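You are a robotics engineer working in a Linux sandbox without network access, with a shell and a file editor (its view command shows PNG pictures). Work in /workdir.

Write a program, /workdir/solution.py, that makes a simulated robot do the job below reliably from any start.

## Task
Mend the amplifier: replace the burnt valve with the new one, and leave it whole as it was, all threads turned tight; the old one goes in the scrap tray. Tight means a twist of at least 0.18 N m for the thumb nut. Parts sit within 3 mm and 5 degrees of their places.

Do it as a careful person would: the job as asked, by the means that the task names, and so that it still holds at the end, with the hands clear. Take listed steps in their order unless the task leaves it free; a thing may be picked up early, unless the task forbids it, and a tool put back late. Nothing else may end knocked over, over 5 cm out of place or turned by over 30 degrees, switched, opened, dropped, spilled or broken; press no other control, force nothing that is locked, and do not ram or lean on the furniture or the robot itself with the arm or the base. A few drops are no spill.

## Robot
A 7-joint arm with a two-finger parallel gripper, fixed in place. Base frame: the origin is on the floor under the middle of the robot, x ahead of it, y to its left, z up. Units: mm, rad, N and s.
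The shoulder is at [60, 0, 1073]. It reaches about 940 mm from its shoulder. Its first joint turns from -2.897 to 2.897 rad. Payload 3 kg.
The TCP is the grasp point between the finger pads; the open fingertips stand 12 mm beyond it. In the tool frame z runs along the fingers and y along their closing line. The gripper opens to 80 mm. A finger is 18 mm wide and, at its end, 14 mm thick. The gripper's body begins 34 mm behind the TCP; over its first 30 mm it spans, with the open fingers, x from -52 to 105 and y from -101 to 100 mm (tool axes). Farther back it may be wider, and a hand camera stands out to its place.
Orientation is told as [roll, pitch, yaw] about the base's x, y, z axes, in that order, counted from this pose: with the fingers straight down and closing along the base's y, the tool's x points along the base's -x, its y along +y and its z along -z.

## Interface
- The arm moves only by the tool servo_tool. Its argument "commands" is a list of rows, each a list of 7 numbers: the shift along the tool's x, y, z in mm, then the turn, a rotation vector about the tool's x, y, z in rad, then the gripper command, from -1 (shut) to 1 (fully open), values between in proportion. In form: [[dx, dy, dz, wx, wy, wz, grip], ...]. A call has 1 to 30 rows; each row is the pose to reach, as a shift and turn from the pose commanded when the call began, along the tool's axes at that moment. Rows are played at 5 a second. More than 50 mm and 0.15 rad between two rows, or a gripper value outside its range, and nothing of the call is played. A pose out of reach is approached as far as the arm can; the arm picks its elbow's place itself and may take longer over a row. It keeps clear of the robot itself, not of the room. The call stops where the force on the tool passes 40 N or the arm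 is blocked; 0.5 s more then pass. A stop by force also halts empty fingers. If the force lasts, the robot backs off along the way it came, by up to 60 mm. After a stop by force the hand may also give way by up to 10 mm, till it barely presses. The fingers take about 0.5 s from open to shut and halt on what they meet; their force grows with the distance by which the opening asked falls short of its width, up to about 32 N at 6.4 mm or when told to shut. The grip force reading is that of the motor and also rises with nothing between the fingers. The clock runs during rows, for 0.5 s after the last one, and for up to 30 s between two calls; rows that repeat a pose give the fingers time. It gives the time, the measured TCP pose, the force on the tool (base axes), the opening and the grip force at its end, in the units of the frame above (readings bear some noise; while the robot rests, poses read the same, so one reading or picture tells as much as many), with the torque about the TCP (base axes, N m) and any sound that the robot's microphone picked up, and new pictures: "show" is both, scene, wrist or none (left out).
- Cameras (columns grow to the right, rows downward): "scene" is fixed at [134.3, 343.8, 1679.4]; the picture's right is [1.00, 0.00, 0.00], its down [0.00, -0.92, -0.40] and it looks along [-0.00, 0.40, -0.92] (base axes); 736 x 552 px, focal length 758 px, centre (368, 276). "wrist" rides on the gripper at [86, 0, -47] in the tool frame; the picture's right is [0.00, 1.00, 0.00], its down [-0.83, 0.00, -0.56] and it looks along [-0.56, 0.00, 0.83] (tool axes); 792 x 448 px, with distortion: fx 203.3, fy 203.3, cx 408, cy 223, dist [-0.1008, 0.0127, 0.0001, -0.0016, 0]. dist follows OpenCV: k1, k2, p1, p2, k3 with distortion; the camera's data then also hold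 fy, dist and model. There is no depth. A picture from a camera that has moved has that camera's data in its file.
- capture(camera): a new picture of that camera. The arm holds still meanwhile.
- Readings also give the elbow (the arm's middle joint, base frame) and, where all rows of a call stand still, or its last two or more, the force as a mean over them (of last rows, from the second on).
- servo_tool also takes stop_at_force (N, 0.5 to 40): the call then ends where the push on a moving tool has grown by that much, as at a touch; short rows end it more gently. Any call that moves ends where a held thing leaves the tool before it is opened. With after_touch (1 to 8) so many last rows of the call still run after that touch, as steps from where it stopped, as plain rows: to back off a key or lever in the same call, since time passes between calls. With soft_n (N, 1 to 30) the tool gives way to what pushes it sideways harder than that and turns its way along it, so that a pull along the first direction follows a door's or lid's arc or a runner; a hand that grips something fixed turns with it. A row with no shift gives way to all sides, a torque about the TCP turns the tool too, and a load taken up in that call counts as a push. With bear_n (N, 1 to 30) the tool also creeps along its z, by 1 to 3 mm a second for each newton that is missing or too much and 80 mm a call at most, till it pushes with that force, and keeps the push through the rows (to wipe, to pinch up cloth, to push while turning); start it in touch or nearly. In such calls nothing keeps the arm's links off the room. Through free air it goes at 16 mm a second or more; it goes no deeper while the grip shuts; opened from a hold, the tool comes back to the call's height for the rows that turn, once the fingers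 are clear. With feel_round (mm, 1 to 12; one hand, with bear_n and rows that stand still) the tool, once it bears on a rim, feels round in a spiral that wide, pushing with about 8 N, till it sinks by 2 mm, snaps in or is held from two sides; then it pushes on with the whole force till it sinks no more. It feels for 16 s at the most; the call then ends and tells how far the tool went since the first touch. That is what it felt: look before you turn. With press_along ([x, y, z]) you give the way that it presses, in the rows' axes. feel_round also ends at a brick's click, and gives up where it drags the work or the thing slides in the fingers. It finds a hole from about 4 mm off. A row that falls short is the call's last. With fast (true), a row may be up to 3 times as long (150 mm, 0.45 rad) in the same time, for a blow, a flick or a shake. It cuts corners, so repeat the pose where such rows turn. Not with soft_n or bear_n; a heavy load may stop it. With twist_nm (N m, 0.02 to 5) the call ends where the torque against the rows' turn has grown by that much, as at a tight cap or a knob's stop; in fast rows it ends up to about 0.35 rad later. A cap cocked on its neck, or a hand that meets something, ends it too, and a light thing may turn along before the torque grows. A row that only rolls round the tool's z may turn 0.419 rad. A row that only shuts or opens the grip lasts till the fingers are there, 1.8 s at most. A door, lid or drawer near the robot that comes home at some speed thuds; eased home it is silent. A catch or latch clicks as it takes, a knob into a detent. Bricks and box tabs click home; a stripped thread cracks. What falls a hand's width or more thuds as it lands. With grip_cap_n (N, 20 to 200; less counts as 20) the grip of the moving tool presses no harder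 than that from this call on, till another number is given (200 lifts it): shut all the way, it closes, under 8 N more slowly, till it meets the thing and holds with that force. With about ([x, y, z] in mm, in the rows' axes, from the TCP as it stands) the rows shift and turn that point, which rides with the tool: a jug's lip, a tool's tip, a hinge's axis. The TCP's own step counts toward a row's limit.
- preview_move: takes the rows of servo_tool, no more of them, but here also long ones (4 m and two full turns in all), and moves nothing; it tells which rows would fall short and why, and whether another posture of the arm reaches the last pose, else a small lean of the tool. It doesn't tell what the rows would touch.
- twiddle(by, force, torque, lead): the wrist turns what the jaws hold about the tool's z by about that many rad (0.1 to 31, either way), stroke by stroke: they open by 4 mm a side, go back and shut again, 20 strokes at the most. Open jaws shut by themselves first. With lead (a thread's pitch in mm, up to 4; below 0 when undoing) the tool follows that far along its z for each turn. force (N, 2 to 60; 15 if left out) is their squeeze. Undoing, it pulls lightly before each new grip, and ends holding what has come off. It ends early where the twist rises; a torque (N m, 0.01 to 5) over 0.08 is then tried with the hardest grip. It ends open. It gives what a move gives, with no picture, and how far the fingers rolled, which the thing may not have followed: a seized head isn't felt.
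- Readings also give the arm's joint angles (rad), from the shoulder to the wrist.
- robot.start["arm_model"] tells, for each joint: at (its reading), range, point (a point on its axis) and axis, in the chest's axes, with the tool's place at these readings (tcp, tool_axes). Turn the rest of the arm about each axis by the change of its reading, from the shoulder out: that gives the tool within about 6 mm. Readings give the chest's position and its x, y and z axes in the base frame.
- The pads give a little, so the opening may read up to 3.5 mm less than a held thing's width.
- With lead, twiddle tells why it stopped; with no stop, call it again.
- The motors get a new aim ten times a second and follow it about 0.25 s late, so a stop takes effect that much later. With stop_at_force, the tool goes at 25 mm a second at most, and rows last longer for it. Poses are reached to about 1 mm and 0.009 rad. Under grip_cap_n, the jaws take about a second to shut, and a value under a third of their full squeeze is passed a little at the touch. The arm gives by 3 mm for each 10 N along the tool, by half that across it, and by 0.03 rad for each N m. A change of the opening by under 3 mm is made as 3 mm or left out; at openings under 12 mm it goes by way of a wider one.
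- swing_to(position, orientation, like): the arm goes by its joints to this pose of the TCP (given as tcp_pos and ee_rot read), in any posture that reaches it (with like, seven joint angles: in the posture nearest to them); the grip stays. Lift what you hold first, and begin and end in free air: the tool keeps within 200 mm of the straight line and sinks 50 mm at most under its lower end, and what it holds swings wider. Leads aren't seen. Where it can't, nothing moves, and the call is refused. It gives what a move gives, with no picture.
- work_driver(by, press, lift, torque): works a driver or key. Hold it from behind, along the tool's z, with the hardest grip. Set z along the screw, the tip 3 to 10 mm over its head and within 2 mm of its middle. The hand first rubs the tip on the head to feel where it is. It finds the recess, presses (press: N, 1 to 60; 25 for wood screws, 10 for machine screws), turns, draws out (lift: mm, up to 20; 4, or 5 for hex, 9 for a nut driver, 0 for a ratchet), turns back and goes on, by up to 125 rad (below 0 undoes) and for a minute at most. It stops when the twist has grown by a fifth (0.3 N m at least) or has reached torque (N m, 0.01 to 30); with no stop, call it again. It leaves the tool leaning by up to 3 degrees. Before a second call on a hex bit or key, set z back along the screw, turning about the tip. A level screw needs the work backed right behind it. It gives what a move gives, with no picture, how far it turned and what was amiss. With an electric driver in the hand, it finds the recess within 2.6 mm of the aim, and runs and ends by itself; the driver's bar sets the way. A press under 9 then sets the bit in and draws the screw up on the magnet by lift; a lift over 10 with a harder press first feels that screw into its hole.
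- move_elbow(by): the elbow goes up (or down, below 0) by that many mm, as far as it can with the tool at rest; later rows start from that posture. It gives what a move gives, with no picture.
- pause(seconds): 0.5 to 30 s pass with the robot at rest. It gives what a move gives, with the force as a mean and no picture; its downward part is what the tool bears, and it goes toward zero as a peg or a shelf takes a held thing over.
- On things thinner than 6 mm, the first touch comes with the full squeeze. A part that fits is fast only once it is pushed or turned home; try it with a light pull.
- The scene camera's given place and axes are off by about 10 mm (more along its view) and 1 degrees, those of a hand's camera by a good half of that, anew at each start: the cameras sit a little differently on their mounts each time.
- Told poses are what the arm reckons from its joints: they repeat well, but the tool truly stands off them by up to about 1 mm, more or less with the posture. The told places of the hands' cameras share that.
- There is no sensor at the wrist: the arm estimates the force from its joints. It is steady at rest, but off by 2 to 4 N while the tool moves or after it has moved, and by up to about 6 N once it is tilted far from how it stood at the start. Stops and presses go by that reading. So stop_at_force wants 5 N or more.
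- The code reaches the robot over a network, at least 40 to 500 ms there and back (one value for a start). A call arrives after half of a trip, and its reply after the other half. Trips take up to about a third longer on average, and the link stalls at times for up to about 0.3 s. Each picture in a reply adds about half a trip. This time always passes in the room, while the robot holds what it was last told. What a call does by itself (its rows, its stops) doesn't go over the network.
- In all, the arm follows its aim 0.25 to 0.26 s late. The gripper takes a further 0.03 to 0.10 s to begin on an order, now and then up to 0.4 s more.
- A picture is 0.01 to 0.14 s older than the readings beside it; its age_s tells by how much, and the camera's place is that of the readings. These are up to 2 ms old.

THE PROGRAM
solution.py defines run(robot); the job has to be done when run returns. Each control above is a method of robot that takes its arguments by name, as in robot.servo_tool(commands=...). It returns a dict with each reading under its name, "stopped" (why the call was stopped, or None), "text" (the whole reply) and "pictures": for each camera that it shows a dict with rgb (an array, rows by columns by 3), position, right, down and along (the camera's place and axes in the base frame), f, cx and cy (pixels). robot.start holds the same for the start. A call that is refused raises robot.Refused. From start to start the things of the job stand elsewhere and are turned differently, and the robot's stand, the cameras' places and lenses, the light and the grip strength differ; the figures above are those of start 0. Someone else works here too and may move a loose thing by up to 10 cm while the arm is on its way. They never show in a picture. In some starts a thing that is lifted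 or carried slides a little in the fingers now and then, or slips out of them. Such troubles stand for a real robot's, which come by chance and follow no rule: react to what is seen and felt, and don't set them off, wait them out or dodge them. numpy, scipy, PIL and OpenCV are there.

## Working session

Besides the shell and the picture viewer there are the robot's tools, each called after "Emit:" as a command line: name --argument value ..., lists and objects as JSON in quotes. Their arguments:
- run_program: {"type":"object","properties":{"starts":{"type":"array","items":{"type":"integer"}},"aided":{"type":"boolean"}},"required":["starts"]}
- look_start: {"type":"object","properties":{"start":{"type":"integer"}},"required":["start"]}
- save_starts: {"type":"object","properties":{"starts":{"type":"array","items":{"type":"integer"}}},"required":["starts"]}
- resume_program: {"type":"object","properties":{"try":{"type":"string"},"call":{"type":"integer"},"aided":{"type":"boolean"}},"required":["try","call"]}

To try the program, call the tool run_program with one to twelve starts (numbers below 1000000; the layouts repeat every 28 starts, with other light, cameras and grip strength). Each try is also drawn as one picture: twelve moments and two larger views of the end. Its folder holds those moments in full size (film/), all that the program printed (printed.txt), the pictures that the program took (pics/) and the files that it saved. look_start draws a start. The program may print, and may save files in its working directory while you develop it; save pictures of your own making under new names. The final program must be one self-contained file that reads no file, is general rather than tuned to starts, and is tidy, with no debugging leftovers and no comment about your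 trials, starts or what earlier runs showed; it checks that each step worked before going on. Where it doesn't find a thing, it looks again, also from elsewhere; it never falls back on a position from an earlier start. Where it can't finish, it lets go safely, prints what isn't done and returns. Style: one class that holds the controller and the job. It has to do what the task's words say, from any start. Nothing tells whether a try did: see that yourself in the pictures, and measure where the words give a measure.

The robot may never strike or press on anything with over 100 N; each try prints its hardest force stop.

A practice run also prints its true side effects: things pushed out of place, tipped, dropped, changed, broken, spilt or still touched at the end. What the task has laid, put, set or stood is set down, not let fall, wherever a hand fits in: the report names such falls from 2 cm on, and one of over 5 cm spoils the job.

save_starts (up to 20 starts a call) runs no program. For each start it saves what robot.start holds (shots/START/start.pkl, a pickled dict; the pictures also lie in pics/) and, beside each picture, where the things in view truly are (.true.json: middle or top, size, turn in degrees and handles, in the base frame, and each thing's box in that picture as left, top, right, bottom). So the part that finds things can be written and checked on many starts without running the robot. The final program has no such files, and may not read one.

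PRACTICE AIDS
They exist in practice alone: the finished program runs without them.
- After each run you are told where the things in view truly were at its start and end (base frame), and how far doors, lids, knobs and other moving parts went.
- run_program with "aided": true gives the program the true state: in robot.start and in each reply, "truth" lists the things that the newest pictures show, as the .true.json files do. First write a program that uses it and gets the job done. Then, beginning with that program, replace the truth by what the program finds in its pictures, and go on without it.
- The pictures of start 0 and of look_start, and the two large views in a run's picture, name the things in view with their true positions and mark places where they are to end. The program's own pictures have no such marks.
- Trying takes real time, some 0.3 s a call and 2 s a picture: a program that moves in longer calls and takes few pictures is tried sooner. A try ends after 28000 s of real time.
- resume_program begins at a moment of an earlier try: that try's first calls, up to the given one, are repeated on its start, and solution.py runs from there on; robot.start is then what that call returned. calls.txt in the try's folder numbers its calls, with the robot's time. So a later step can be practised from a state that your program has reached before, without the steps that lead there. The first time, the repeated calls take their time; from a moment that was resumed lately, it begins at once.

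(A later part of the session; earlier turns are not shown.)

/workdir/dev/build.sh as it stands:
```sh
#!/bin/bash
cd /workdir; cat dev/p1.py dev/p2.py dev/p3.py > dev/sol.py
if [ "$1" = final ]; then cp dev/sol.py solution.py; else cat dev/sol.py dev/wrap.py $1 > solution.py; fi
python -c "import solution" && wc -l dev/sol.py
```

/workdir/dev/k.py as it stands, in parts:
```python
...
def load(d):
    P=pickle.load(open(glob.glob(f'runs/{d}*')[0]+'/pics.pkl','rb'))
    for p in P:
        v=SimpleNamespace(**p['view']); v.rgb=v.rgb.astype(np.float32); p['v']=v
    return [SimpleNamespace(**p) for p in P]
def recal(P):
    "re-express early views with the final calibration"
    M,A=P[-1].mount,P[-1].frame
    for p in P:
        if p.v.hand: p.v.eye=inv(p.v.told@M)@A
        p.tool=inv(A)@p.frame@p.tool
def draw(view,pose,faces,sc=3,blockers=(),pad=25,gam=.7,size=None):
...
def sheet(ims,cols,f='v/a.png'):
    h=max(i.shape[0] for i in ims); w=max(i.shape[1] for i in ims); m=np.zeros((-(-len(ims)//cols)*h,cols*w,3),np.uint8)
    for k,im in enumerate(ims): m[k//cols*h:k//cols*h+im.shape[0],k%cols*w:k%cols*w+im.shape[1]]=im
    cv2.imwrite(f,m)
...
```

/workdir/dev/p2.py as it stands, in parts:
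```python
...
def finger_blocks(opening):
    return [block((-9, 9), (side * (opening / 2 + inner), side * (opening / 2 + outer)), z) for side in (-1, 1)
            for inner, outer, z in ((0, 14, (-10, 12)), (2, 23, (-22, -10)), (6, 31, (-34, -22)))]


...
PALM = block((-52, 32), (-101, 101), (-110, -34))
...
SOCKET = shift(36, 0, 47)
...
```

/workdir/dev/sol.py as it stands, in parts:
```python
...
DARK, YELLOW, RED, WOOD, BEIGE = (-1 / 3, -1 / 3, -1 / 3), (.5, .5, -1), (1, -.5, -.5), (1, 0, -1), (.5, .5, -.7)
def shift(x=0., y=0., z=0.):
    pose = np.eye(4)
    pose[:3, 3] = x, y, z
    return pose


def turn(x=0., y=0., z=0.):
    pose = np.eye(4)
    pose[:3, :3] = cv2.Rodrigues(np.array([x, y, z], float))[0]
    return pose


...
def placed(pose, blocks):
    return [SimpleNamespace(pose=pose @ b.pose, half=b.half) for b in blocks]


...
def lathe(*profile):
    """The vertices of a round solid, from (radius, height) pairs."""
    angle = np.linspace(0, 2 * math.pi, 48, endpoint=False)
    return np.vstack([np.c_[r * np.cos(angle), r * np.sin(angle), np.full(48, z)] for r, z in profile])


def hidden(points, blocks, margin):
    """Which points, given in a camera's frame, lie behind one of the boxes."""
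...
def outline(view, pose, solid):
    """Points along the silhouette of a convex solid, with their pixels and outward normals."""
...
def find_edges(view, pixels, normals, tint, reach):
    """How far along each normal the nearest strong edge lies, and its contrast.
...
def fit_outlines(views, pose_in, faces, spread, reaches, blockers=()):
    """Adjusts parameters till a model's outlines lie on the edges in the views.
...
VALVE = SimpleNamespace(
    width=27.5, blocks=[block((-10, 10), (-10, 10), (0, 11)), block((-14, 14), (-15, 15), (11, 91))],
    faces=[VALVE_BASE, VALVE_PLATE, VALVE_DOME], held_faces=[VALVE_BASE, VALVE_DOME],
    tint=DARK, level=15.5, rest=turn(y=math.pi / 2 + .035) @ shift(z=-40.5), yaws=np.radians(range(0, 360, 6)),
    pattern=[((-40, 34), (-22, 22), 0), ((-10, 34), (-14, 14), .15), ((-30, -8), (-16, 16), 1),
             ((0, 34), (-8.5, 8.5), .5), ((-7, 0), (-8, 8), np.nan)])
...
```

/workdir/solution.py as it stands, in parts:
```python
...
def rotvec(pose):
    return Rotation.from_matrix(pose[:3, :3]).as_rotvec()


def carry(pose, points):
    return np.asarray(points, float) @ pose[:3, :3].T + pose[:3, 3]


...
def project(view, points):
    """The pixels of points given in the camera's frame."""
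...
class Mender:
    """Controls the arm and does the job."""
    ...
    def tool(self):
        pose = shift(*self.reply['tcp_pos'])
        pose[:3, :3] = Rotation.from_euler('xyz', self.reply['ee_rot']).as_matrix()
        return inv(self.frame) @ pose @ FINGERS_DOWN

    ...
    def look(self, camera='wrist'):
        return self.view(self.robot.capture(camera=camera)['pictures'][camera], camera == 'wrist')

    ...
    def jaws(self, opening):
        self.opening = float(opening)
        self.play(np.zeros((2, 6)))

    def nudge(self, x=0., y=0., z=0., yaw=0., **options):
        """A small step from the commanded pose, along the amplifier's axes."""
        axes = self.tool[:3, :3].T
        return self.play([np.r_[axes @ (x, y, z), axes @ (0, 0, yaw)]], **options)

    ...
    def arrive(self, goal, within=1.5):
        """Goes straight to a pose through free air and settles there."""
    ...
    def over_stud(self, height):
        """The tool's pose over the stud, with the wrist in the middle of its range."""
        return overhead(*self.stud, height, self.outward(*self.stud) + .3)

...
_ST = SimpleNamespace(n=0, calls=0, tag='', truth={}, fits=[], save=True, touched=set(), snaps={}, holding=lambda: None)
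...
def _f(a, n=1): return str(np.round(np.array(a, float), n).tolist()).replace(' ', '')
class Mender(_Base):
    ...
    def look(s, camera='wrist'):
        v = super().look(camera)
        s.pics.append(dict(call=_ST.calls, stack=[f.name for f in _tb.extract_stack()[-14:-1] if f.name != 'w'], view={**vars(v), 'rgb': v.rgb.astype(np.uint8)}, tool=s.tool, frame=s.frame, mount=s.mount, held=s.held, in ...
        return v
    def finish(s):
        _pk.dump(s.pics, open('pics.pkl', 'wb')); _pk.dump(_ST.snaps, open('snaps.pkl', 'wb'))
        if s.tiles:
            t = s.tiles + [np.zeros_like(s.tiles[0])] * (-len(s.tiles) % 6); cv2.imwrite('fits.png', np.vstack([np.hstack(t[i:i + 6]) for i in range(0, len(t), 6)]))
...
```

```bash
cd /workdir; cat /tmp/bash_jobs.1000/994abea9c6a9/stdout | tail -12
```

```text
1084 dev/sol.py
7 ok calls 149 looks 14 worst (2.4, ['pull_valve', 'move', 'play']) az -92 cpu 17
8 ok calls 163 looks 17 worst (2.7, ['lay_in_tray', 'lay_down', 'let_go']) az -42 cpu 18
15 ok calls 168 looks 17 worst (3.0, ['lay_in_tray', 'lay_down', 'let_go']) az -35 cpu 19
17 ok calls 166 looks 17 worst (-0.1, ['lay_in_tray', 'lay_down', 'let_go']) az -42 cpu 21
    short 0.047 [ 2.86  0.52 -1.82  2.38  0.41  1.04  1.87] ['seat_valve', 'travel', 'cross_to', 'move', 'play']
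14 ok calls 151 looks 14 worst (1.5, ['seat_valve', 'nudge', 'play']) az -35 cpu 19
15 ok calls 167 looks 17 worst (3.0, ['lay_in_tray', 'lay_down', 'let_go']) az -35 cpu 19
17 ok calls 166 looks 17 worst (-0.1, ['lay_in_tray', 'lay_down', 'let_go']) az -42 cpu 22
```

```bash
cd /workdir && sed -n '/pull_valve/,/seat_valve/p' runs/020_start0/printed.txt | cut -c1-170; sed -n '1,/seat_valve/p' runs/020_start5/printed.txt | cut -c1-170; head -18 runs/020_start19/printed.txt | cut -c1-170; python - <<'E'
import sys; sys.path.insert(0,'dev')
from k import *
P=load('020_start19')
ims=[draw(p.v,p.v.eye@P[-1].where['new valve'],VALVE.faces,size=600,pad=50) for p in P[-3:]]
sheet(ims,3)
E
```

```text
73 t332 > pull_valve []
   83 feel False at [36.5,-0.6,113.1] goal [36.9,-0.2,113.4] F [3.4, -1.6, 0.8]
   86 measure_load burnt valve share 0.93 moved [1.3,1.0,-1.1] [0.0,0.2,0.8] w 26.9 err [0.5,0.7,1.2] tilt 1 vs 0.8
   ! 87 servo_tool None ['heard: pop'] [76.2, 707.1, 877.1] 26.9
   89 measure_load burnt valve share 0.90 moved [0.7,0.3,0.3] [0.0,-0.1,0.0] w 26.9 err [0.9,0.5,1.6] tilt 1 vs 0.9
89 t361 > lay_in_tray []
   refused swing_to it found no way there; nothing moved
   refused swing_to it found no way there; nothing moved
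   97 feel False at [263.7,36.3,35.1] goal [263.4,36.1,34.8] F [1.2, -0.2, 2.5]
   99 feel True at [263.6,36.5,20.1] goal [263.4,36.1,10.8] F [-0.5, -1.4, 2.8]
   100 let_go tool [263.5,36.5,20.0]
   MOVED burnt valve 100 [284. 751. 759.] -> 101 [284. 756. 759.] 64.0 92
101 t388 > take_new_valve []
101 t388 > locate ['new valve']
   107 spot new valve [99.1,-62.6,16.7] err [-0.8,2.5,-1.0] tilt 92 vs 92.0
   107 spot holder [220.7,-98.1,-0.4] err [0.3,1.1,-1.5] tilt 0 vs 0.0
   114 feel False at [73.2,-126.8,16.4] goal [72.7,-126.4,15.9] F [0.0, -0.2, 2.6]
   116 descend_on new valve share 0.48 tool [72.1,-126.5,16.4] open 44.0
   MOVED new valve 117 [121. 601. 756.] -> 118 [121. 600. 785.] -27.0 91
   119 measure_load new valve share 0.50 moved [-3.2,0.8,1.6] [0.0,-2.0,1.1] w 27.3 err [1.3,4.8,-3.0] tilt 91 vs 93.9
119 t419 > seat_valve []
0 t0 > find_amplifier []
   21 spot tray [255.9,47.1,0.2] err [0.6,0.2,-0.2] tilt None vs 0.0
   21 spot holder [220.0,-98.0,0.1] err [-0.6,0.2,-0.4] tilt 0 vs 0.0
   21 spot new valve [142.5,-123.7,17.0] err [-0.1,0.9,-0.1] tilt 92 vs 92.0
   21 calibrate True share 0.26 err [-0.4,0.7,-0.4] tilt 0 vs 0.0 mount [-6.5,0.4,-3.5]
21 t45 > plan_side []
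21 t45 > unscrew_nut []
   27 feel False at [0.2,-0.5,165.1] goal [0.3,-0.2,165.1] F [-0.8, -1.3, 1.4]
   27 descend_on nut share 1.00 tool [0.2,-0.5,165.1] open 42.0
   28 twiddle [1.5,-0.4,166.7]  rolled -12.497 w 39.2
   30 twiddle [1.3,-0.4,168.5]  rolled -12.497 w 40.3
   32 twiddle [1.5,-0.3,169.7]  rolled -12.497 w 40.3
   MOVED thumb nut 33 [456. 510. 903.] -> 34 [456. 510. 908.] 101.0 0
   ! 34 twiddle it has come off its thread and is still held [] [456.2, 509.1, 914.3] 25.5
   34 twiddle [1.3,-0.5,174.7] it has come off its thread and is still held rolled -3.491 w 25.5
   MOVED thumb nut 34 [456. 510. 908.] -> 35 [456. 510. 933.] 101.0 0
   36 measure_load nut share 0.82 moved [1.7,0.6,0.1] [-0.1,-0.6,-0.0] w 25.2 err [-0.6,1.2,0.1] tilt 0 vs 0.6
36 t243 > park []
   41 feel False at [336.1,-93.4,26.6] goal [335.6,-93.3,27.1] F [0.1, -0.7, 0.4]
   43 feel True at [335.2,-92.7,15.3] goal [335.6,-93.3,3.1] F [0.3, -0.5, 1.2]
   44 let_go tool [335.7,-92.7,15.3]
45 t267 > lift_cage []
   54 feel False at [0.2,-0.1,134.7] goal [0.1,0.0,134.9] F [0.6, -0.1, 0.8]
   54 descend_on cage share 1.00 tool [0.2,-0.1,134.7] open 74.0
   56 measure_load cage share 0.99 moved [0.6,0.3,0.1] [0.1,-0.2,0.1] w 53.6 err [0.2,0.5,-0.7] tilt 0 vs 0.3
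58 t284 > park []
   61 feel False at [-125.2,-114.1,89.2] goal [-125.1,-114.7,89.2] F [-0.9, -0.7, -0.6]
   63 feel True at [-125.2,-114.3,76.9] goal [-125.1,-114.7,65.2] F [-1.5, -2.1, 1.6]
   64 let_go tool [-125.3,-114.1,76.9]
65 t300 > locate ['tray']
   70 spot tray [254.8,46.9,1.0] err [-0.5,0.1,0.6] tilt None vs 0.0
70 t307 > pull_valve []
   80 feel False at [36.3,-0.4,112.9] goal [36.7,-0.3,113.2] F [1.3, -3.5, 0.3]
   86 measure_load burnt valve share 0.89 moved [1.5,-0.3,-0.6] [-0.1,3.1,-1.5] w 27.0 err [0.6,1.0,1.8] tilt 0 vs 3.4
   ! 87 servo_tool None ['heard: pop'] [456.6, 473.8, 877.5] 27.0
   89 measure_load burnt valve share 0.92 moved [0.3,-0.1,0.1] [-0.0,1.3,-0.7] w 27.0 err [1.5,2.2,1.9] tilt 0 vs 4.8
89 t332 > lay_in_tray []
   95 feel False at [282.0,45.5,35.1] goal [282.3,46.0,35.3] F [-1.5, -0.5, 0.7]
   97 feel True at [281.9,45.8,19.7] goal [282.3,46.0,11.3] F [-1.1, -0.9, 1.5]
   98 let_go tool [281.9,45.8,19.6]
99 t351 > take_new_valve []
99 t351 > locate ['new valve']
   104 spot new valve [142.4,-123.7,16.7] err [-0.2,0.8,-0.3] tilt 92 vs 92.0
   104 spot holder [220.7,-98.0,-0.5] err [0.0,0.2,-0.9] tilt 0 vs 0.0
104 t358 > shift_valve []
   111 feel False at [102.5,-116.6,33.0] goal [102.3,-117.4,32.1] F [-0.7, -0.7, 1.4]
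   113 descend_on new valve share 0.69 tool [102.7,-117.7,33.0] open 44.0
   MOVED new valve 114 [339. 412. 755.] -> 115 [338. 412. 774.] 160.0 92
   118 feel False at [140.0,-140.3,46.0] goal [140.0,-139.8,45.5] F [-0.8, -0.7, 0.0]
   120 feel True at [139.4,-139.7,33.0] goal [140.0,-139.8,21.5] F [-2.1, -2.1, 0.9]
   121 let_go tool [139.4,-139.8,33.0]
122 t389 > locate ['new valve']
   127 spot new valve [138.4,-96.9,16.7] err [-0.4,1.0,-0.4] tilt 92 vs 92.0
   127 spot holder [220.9,-97.8,-0.5] err [0.3,0.4,-1.0] tilt 0 vs 0.0
   134 feel False at [138.1,-159.7,15.4] goal [138.3,-160.1,16.2] F [0.2, -1.0, 1.7]
   138 descend_on new valve share 0.62 tool [138.2,-159.5,16.5] open 44.0
   MOVED new valve 139 [313. 373. 755.] -> 140 [313. 373. 785.] -97.0 92
   141 measure_load new valve share 0.74 moved [2.1,1.5,-1.7] [-0.0,2.7,-0.5] w 26.6 err [-0.7,-2.1,0.3] tilt 92 vs 89.2
141 t418 > seat_valve []
0 t0 > find_amplifier []
   20 spot tray [255.7,47.1,0.2] err [1.1,-2.3,-1.2] tilt None vs 0.0
   20 spot holder [288.0,-102.6,0.4] err [0.8,-2.1,-1.0] tilt 0 vs 0.0
   20 spot new valve [325.3,-66.7,16.8] err [-0.5,-2.0,-1.1] tilt 92 vs 92.0
   20 calibrate True share 0.28 err [-0.1,-2.6,-1.3] tilt 0 vs 0.0 mount [2.0,-4.2,-1.2]
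20 t47 > plan_side []
20 t47 > unscrew_nut []
   27 feel False at [0.5,-0.8,165.0] goal [0.2,-0.3,165.3] F [1.5, 0.3, 0.8]
   28 descend_on nut share 0.97 tool [-0.3,-0.1,165.3] open 42.0
   29 twiddle [0.5,1.9,167.6]  rolled -12.497 w 39.8
   31 twiddle [0.3,1.9,169.4]  rolled -12.497 w 39.0
   36 twiddle [0.3,1.6,170.6]  rolled -12.497 w 39.8
   MOVED thumb nut 39 [139. 648. 903.] -> 40 [139. 648. 908.] 149.0 0
   ! 40 twiddle it has come off its thread and is still held [] [138.8, 647.2, 913.2] 25.0
   40 twiddle [0.5,1.9,174.5] it has come off its thread and is still held rolled -3.491 w 25.0
   MOVED thumb nut 40 [139. 648. 908.] -> 41 [139. 648. 934.] 149.0 0
   42 measure_load nut share 0.85 moved [0.0,-1.4,-0.2] [0.2,-2.1,0.0] w 24.7 err [0.4,-2.3,-0.5] tilt 0 vs 1.9
42 t260 > park []
```

View /workdir/v/a.png

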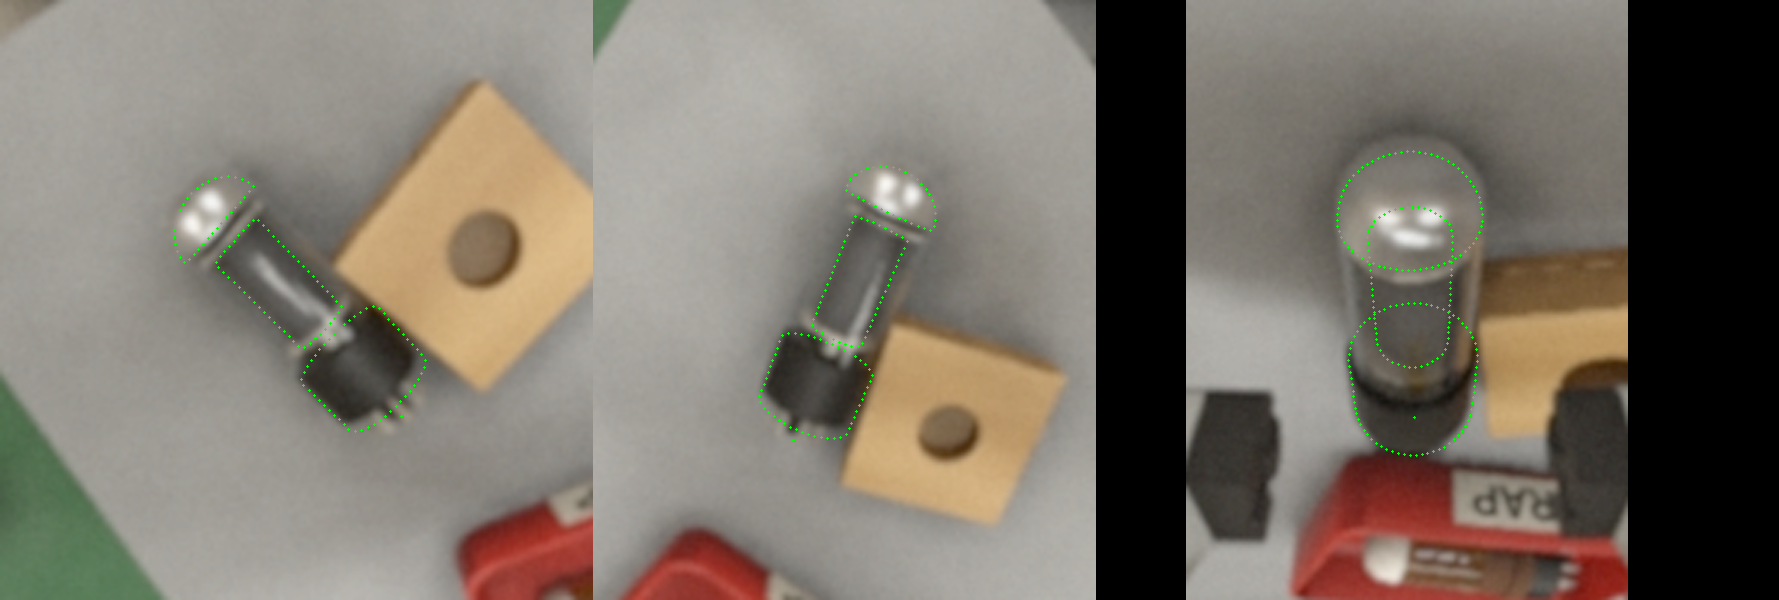

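View /workdir/runs/020_start5/fits.png

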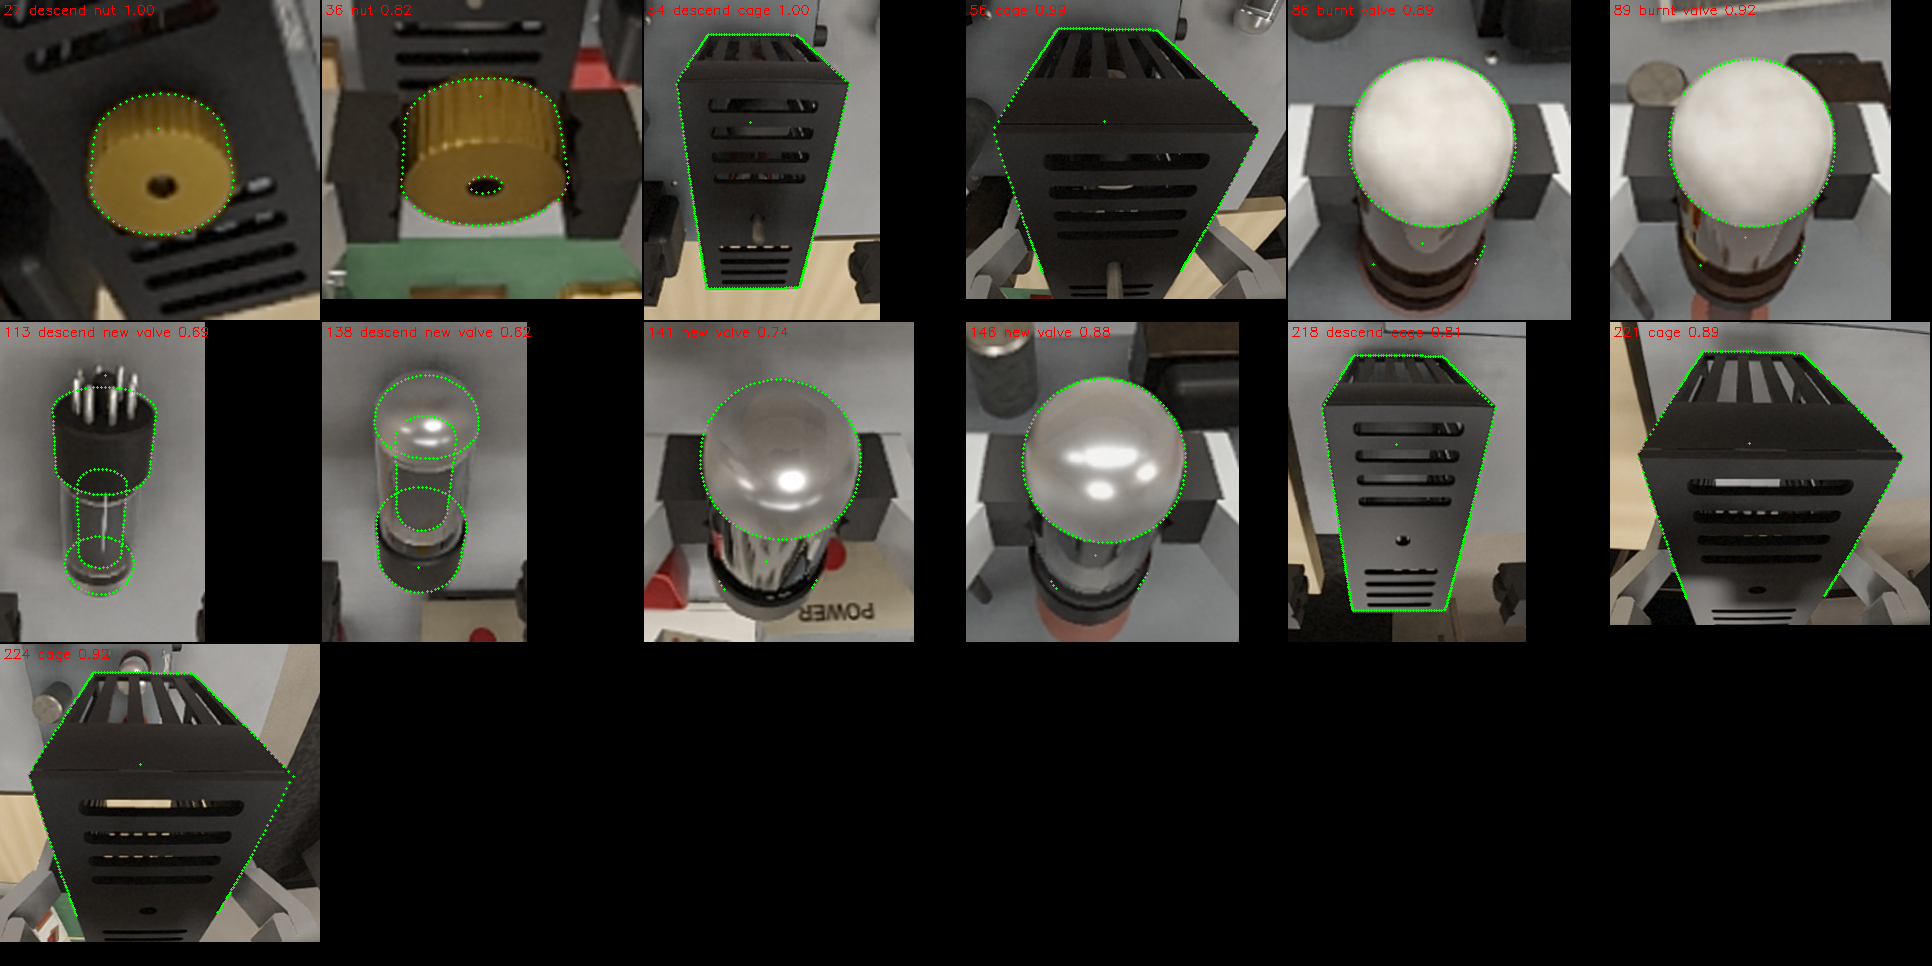

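```bash
cd /workdir && python - <<'E'
import sys; sys.path.insert(0,'dev')
from k import *
P=load('020_start5')
p=[p for p in P if p.call==146][0]
im=p.v.rgb[...,::-1].astype(np.uint8); im=cv2.resize(im,None,fx=2,fy=2,interpolation=cv2.INTER_CUBIC)
E=p.v.eye@p.tool
for x in (32,20,10,0,-20,-52):
    for y in range(-100,101,10):
        u=project(p.v,carry(E,[[x,y,-34]]))[0]*2; cv2.circle(im,tuple(u.astype(int).tolist()),2,(0,255,0),-1)
    cv2.putText(im,str(x),tuple(u.astype(int).tolist()),0,.5,(0,0,255))
cv2.imwrite('v/a.png',im)
E
cat > dev/resume.py <<'E'
"usage: resume.py RUN SNAPCALL file  -> solution.py that restores the snapshot and runs go(m) from file"
import sys,pickle,glob,base64,subprocess
d=glob.glob(f'runs/{sys.argv[1]}*')[0]; S=pickle.load(open(d+'/snaps.pkl','rb')); n=int(sys.argv[2])
print(sorted(S)); k=max(c for c in S if c<=n)
extra=f'''
import base64 as _b
_SNAP={base64.b64encode(S[k])!r}
{open(sys.argv[3]).read()}
def run(robot):
    st=_pk.loads(_b.b64decode(_SNAP)); t0=_time.process_time()
    class R:
        start=dict(robot.start,arm_model=st['arm'],**{{'chest position':st['chest'][:3,3],'chest axes':st['chest'][:3,:3].T}}); Refused=robot.Refused
        def __getattr__(s,n): return getattr(robot,n)
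    m=Mender(R()); vars(m).update(st); _ST.calls={n}
    try: go(m)
    except Exception: print('FAILED', _tb.format_exc())
    print('END calls', _ST.calls, 'time', m.reply['time']); m.finish()
'''
open('/tmp/extra.py','w').write(extra); subprocess.run(['dev/build.sh','/tmp/extra.py'])
E
cat > /tmp/g.py <<'E'
def go(m):
    def st(tag):
        v=m.look(); t=_ST.truth; print(tag,_f(m.tool[:3,3]),_f(np.degrees(rotvec(m.tool@inv(m.over_stud(0))))),m.reply['grip_width'],m.reply['force'],m.reply['moment'],t['thumb nut']['centre'],t['thumb nut']['yaw'],t['thumb nut']['tilt'],t['valve cage']['centre'],m.reply['joint angles'])
    m.stud=np.array([-1,.2]); m.opening=36.
    st('start'); m.arrive(m.over_stud(170),.6); st('back'); m.jaws(0); st('shut')
    for k in range(6):
        m.nudge(z=2,stop_at_force=8); st('pull')
E
python dev/resume.py 020_start22 32 /tmp/g.py; sed -n 26,36p runs/020_start22/calls.txt
```

```text
1084 dev/sol.py
[0, 20]
26 116.1 s twiddle
27 121.3 s servo_tool
28 171.9 s twiddle
29 176.9 s servo_tool
30 227.4 s twiddle
31 232.4 s servo_tool
32 262.7 s twiddle
33 265.1 s servo_tool
34 337.7 s twiddle
35 342.7 s servo_tool
36 393.5 s twiddle
```

View /workdir/v/a.png

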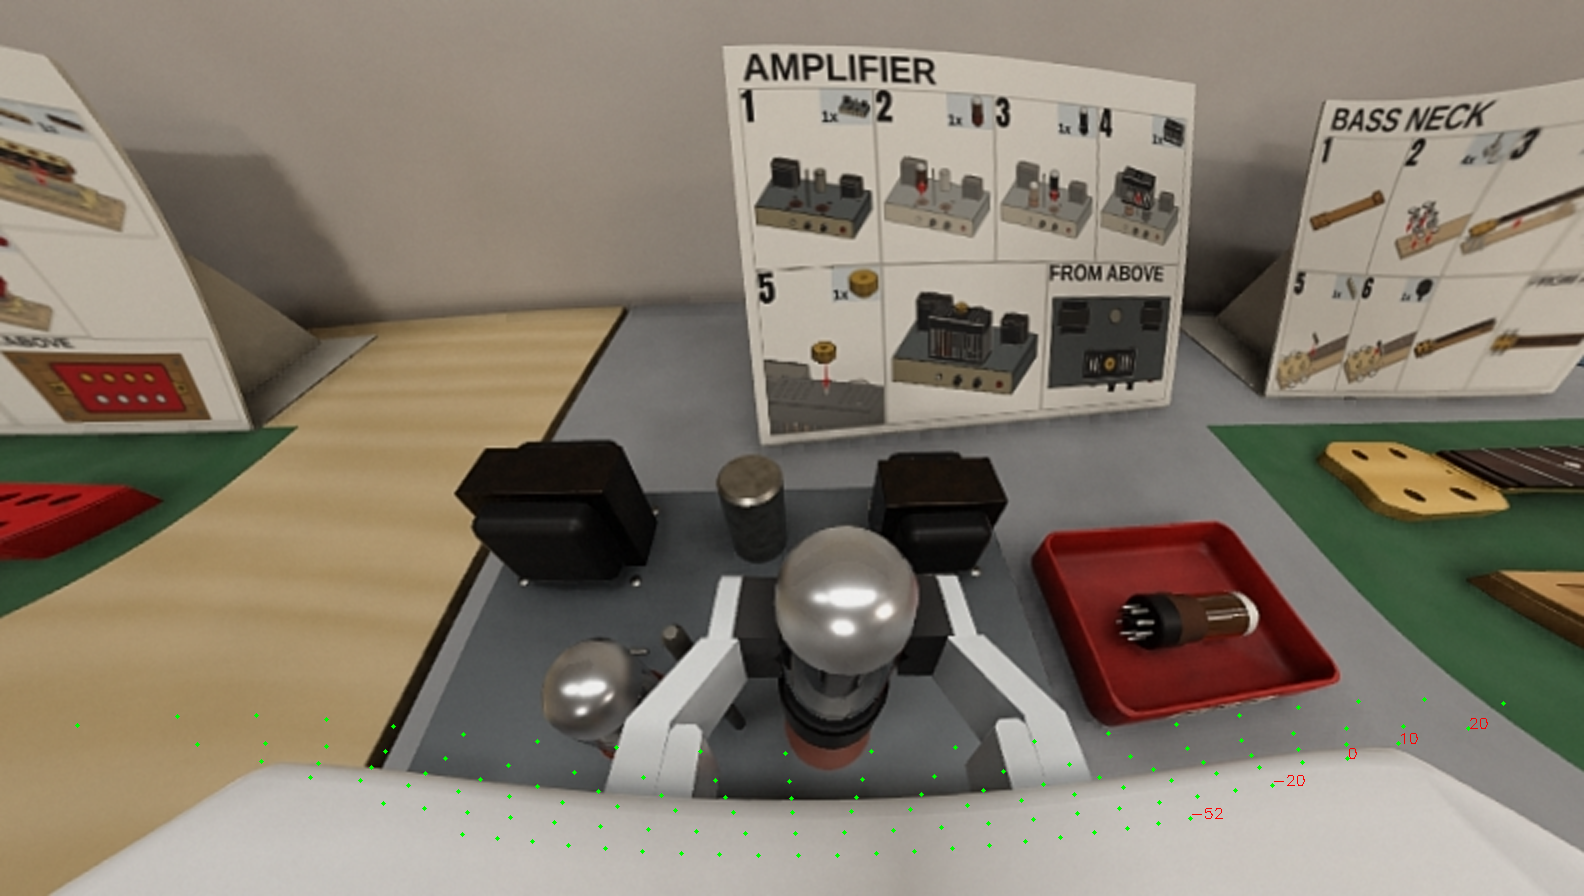

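Emit:
resume_program --try "020_start22" --call 32 --aided true

```text
start 22: the program ran to its end; ended at 274 s after 18 calls; force stops 0; side effects: va nut is still touched; picture: runs/021_start22/film.png
truly, at the start (base frame, mm): valve cage middle [506.0, 260.0, 844.0], turned -90.0 degrees; rectifier middle [506.0, 296.0, 828.0], turned -90.0 degrees; new valve middle [356.0, 12.0, 755.0], turned 113.0 degrees; thumb nut middle [506.0, 260.0, 898.0], turned -90.0 degrees; burnt valve middle [506.0, 224.0, 833.0], turned -90.0 degrees; scrap top [553.0, 5.0, 744.0], turned -90.0 degrees; valve holder middle [421.0, -30.0, 749.0], turned -118.0 degrees; scrap tray middle [553.0, 5.0, 755.0], turned -90.0 degrees
truly, at the end (base frame, mm): valve cage middle [506.0, 260.0, 844.0], turned -90.0 degrees; rectifier middle [506.0, 296.0, 828.0], turned -90.0 degrees; new valve middle [356.0, 12.0, 755.0], turned 113.0 degrees; thumb nut middle [506.0, 260.0, 915.0], turned 74.0 degrees; burnt valve middle [506.0, 224.0, 833.0], turned -90.0 degrees; scrap top [553.0, 5.0, 744.0], turned -90.0 degrees; amplifier chassis middle [540.0, 260.0, 821.0], turned -90.0 degrees; scrap tray middle [553.0, 5.0, 755.0], turned -90.0 degrees; leaflet middle [801.0, 106.0, 873.0], turned -96.0 degrees; valve holder middle [421.0, -30.0, 749.0], turned -118.0 degrees
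start [-0.8,-0.0,171.1] [0.1,-0.2,71.8] 39.3 [0.2, 0.1, 1.6] [-0.09, -0.06, -0.01] [506.0, 260.0, 903.0] 74.0 0 [506.0, 260.0, 844.0] [0.12, 0.166, 0.403, 2.335, -0.112, 0.656, -1.471]
back [-0.5,0.1,170.1] [0.1,-0.1,0.3] 36.3 [-0.1, 1.6, 0.6] [-0.08, -0.24, -0.07] [506.0, 260.0, 903.0] 74.0 0 [506.0, 260.0, 844.0] [0.237, 0.161, 0.286, 2.337, -0.077, 0.651, -0.251]
shut [-0.7,0.1,169.5] [-0.0,-0.0,0.3] 24.8 [-0.6, 2.9, 1.4] [-0.11, -0.15, -0.06] [506.0, 260.0, 903.0] 74.0 0 [506.0, 260.0, 844.0] [0.239, 0.162, 0.286, 2.337, -0.077, 0.649, -0.251]
pull [-0.6,0.4,171.4] [0.2,0.0,0.3] 24.8 [0.0, 0.7, 0.3] [-0.13, -0.18, -0.11] [506.0, 260.0, 905.0] 74.0 0 [506.0, 260.0, 844.0] [0.239, 0.159, 0.286, 2.337, -0.075, 0.653, -0.251]
pull [-0.7,0.2,173.5] [0.1,-0.1,0.3] 24.8 [-0.2, 0.8, 0.4] [-0.25, -0.15, -0.14] [506.0, 260.0, 907.0] 74.0 0 [506.0, 260.0, 844.0] [0.237, 0.154, 0.286, 2.335, -0.073, 0.66, -0.253]
pull [-0.8,0.3,175.6] [0.1,-0.1,0.3] 24.8 [0.2, 0.7, 0.6] [-0.16, -0.05, -0.17] [506.0, 260.0, 909.0] 74.0 0 [506.0, 260.0, 844.0] [0.237, 0.148, 0.288, 2.335, -0.07, 0.665, -0.255]
pull [-0.6,0.2,177.8] [0.1,-0.1,0.3] 24.8 [0.7, 1.1, 0.6] [-0.27, -0.04, -0.08] [506.0, 260.0, 911.0] 74.0 0 [506.0, 260.0, 844.0] [0.237, 0.145, 0.288, 2.335, -0.068, 0.668, -0.257]
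pull [-0.8,0.1,179.5] [0.1,-0.1,0.3] 24.8 [-0.1, 0.7, 0.1] [-0.12, -0.1, -0.09] [506.0, 260.0, 913.0] 74.0 0 [506.0, 260.0, 844.0] [0.237, 0.141, 0.29, 2.334, -0.066, 0.674, -0.258]
pull [-0.6,0.3,181.5] [0.1,-0.1,0.3] 24.8 [0.1, 0.8, -0.6] [-0.14, -0.16, -0.04] [506.0, 260.0, 915.0] 74.0 0 [506.0, 260.0, 844.0] [0.236, 0.136, 0.29, 2.334, -0.063, 0.679, -0.26]
END calls 50 time 273.6
```

```bash
cd /workdir && sed -i 's/^PALM = .*/PALM = block((-52, 6), (-101, 101), (-110, -37))/' dev/p2.py && dev/build.sh && python - <<'E'
import sys; sys.path.insert(0,'dev')
from k import *
ims=[]
for run in ('020_start0','020_start5','020_start19'):
    P=load(run); recal(P)
    for p in P: p.v.hand=placed(p.v.eye@p.tool,finger_blocks(p.width)+[PALM])
    vs=[p for p in P if 'pull_valve' in p.stack and not p.held]+[p for p in P if 'pull_valve' in p.stack and p.held][:1]
    V=[p.v for p in vs]
    x,sh=fit_outlines(V,lambda x,v:v.eye@shift(*x)@SOCKET,VALVE.held_faces,[2,2,.3],(5,3,2)); print(x,sh)
    ims+=[draw(v,v.eye@shift(*x)@SOCKET,VALVE.faces,size=480,pad=12) for v in V]
    L=[p for p in P if 'take_new_valve' in p.stack and not p.held][:3]; pose=L[-1].where['new valve']
    ims+=[draw(p.v,p.v.eye@pose,VALVE.faces,size=480,pad=12) for p in L[::2]]
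sheet(ims,4)
E
```

```text
1084 dev/sol.py
[ 1.62 -0.07  1.07] 0.4336283185840708
[ 0.44 -0.38  1.1 ] 0.6547231270358306
[ 0.96 -0.82  1.03] 0.43137254901960786
```

View /workdir/v/a.png

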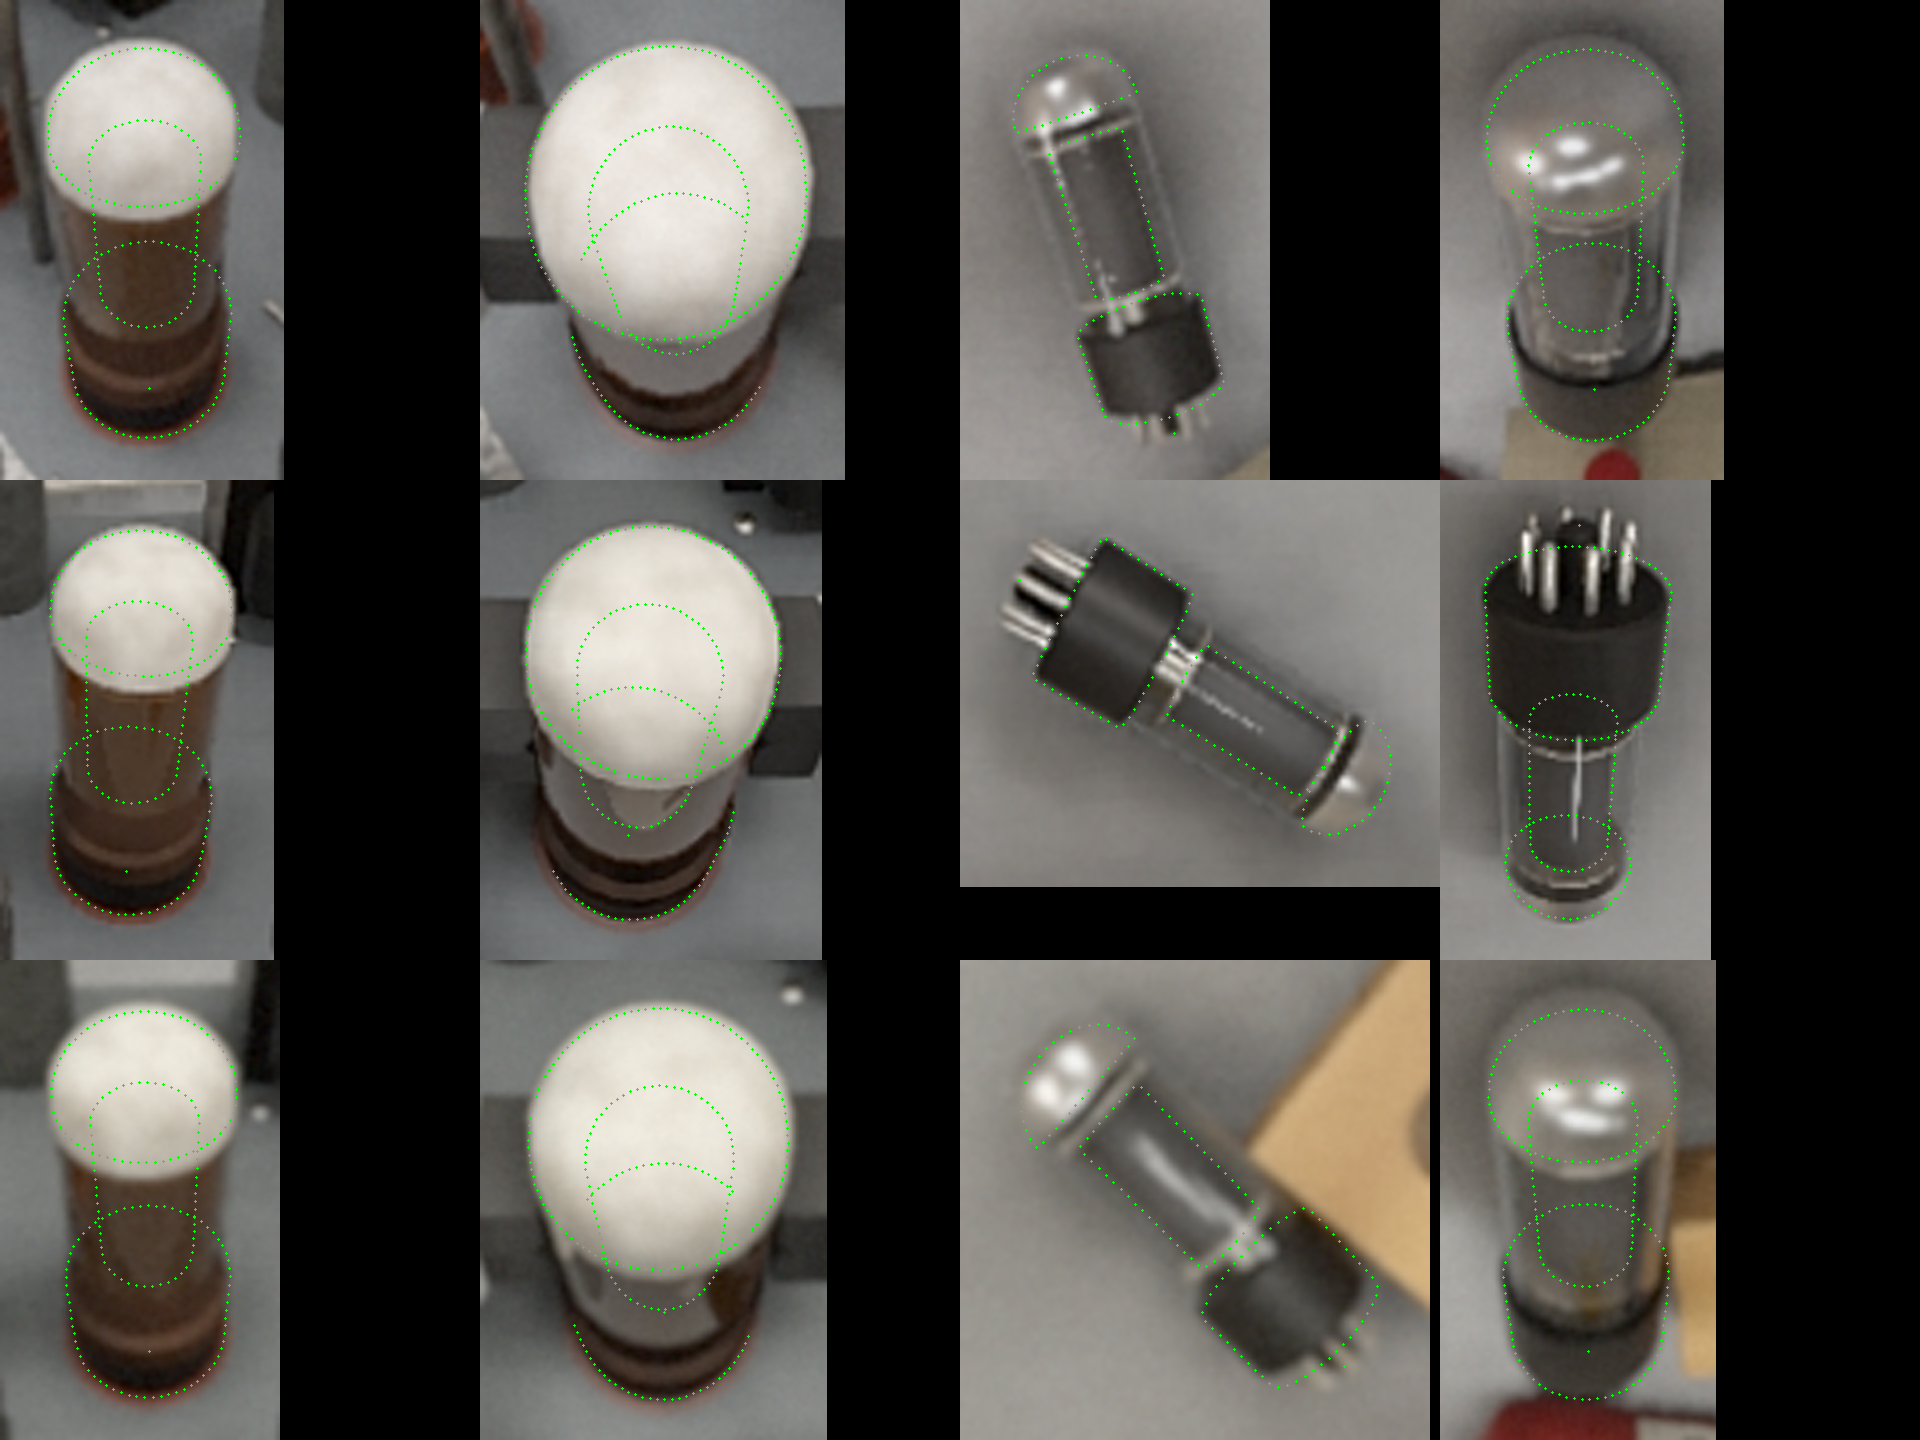

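```bash
cd /workdir && cat > /tmp/t.py <<'E'
import sys; sys.path.insert(0,'dev')
from k import *
from scipy.optimize import least_squares
D=[]
for run,dz in (('020_start0',-.8),('020_start5',-.4),('020_start19',-1.3)):
    P=load(run); recal(P)
    for p in P: p.v.hand=placed(p.v.eye@p.tool,finger_blocks(p.width)+[PALM])
    vs=[p for p in P if 'pull_valve' in p.stack and not p.held]+[p for p in P if 'pull_valve' in p.stack and p.held][:1]
    D+=[(p.v,dz) for p in vs]
def dome(r,z0,zc,top): return lathe((r,z0),*[(r*math.cos(a),zc+(top-zc)*math.sin(a)) for a in np.linspace(0,1.5,8)])
q=np.array([14.2,78,80,91.5,15.8,11]+[0,0,0,0]*len(D),float)
def pose(q,i): v,dz=D[i]; a=q[6+4*i:10+4*i]; return v.eye@shift(a[0],a[1],dz)@SOCKET@turn(a[2]/100,a[3]/100)
def solids(q): return [dome(*q[:4]),lathe((q[4],q[5]),(q[4],32))]
for reach in (6,4,3,2):
    M=[]
    for i,(v,dz) in enumerate(D):
        for j,(s,t) in enumerate(zip(solids(q),((1/3,1/3,1/3),DARK))):
            P,px,n=outline(v,pose(q,i),s); o,c=find_edges(v,px,n,t,reach); seen=carry(pose(q,i),P)
            f=(c>8)&~hidden(seen,v.hand,1)&((P[:,2]<20) if j else True); M.append((i,j,(px+n*o[:,None])[f]))
    def res(q):
        out=[]
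        for i,j,pts in M:
            v=D[i][0]; P,px,n=outline(v,pose(q,i),solids(q)[j]); out.append(((pts[:,None]-px)*n).sum(2).max(1))
        return np.concatenate(out+[q[6:]*.5,[(q[5]-11)*3]])
    r=least_squares(res,q,loss='soft_l1',f_scale=.4,diff_step=None,x_scale=1,max_nfev=15,jac=lambda q:np.stack([(res(q+e*.05)-res(q-e*.05))/.1 for e in np.eye(len(q))],1)); q=r.x; print(q[:6],np.abs(r.fun).mean())
print(q[6:].reshape(-1,4))
E
python /tmp/t.py
```

```text
[14.42 76.79 80.19 92.7  16.55 11.  ] 0.3075498483755817
[14.4  76.75 80.29 92.66 16.52 11.  ] 0.2952661370533302
[14.42 76.68 80.16 92.62 16.53 10.99] 0.2916555838082804
[14.42 76.7  80.21 92.64 16.53 11.  ] 0.28842742087603157
[[-0.33  0.62 -0.32 -0.17]
 [ 0.69 -0.1  -1.1   0.72]
 [ 0.85  1.07  0.03  0.03]
 [ 0.52  0.49  0.18 -0.15]
 [ 0.75  0.87 -0.81  0.15]
 [ 0.41  0.03 -0.27  1.05]]
```

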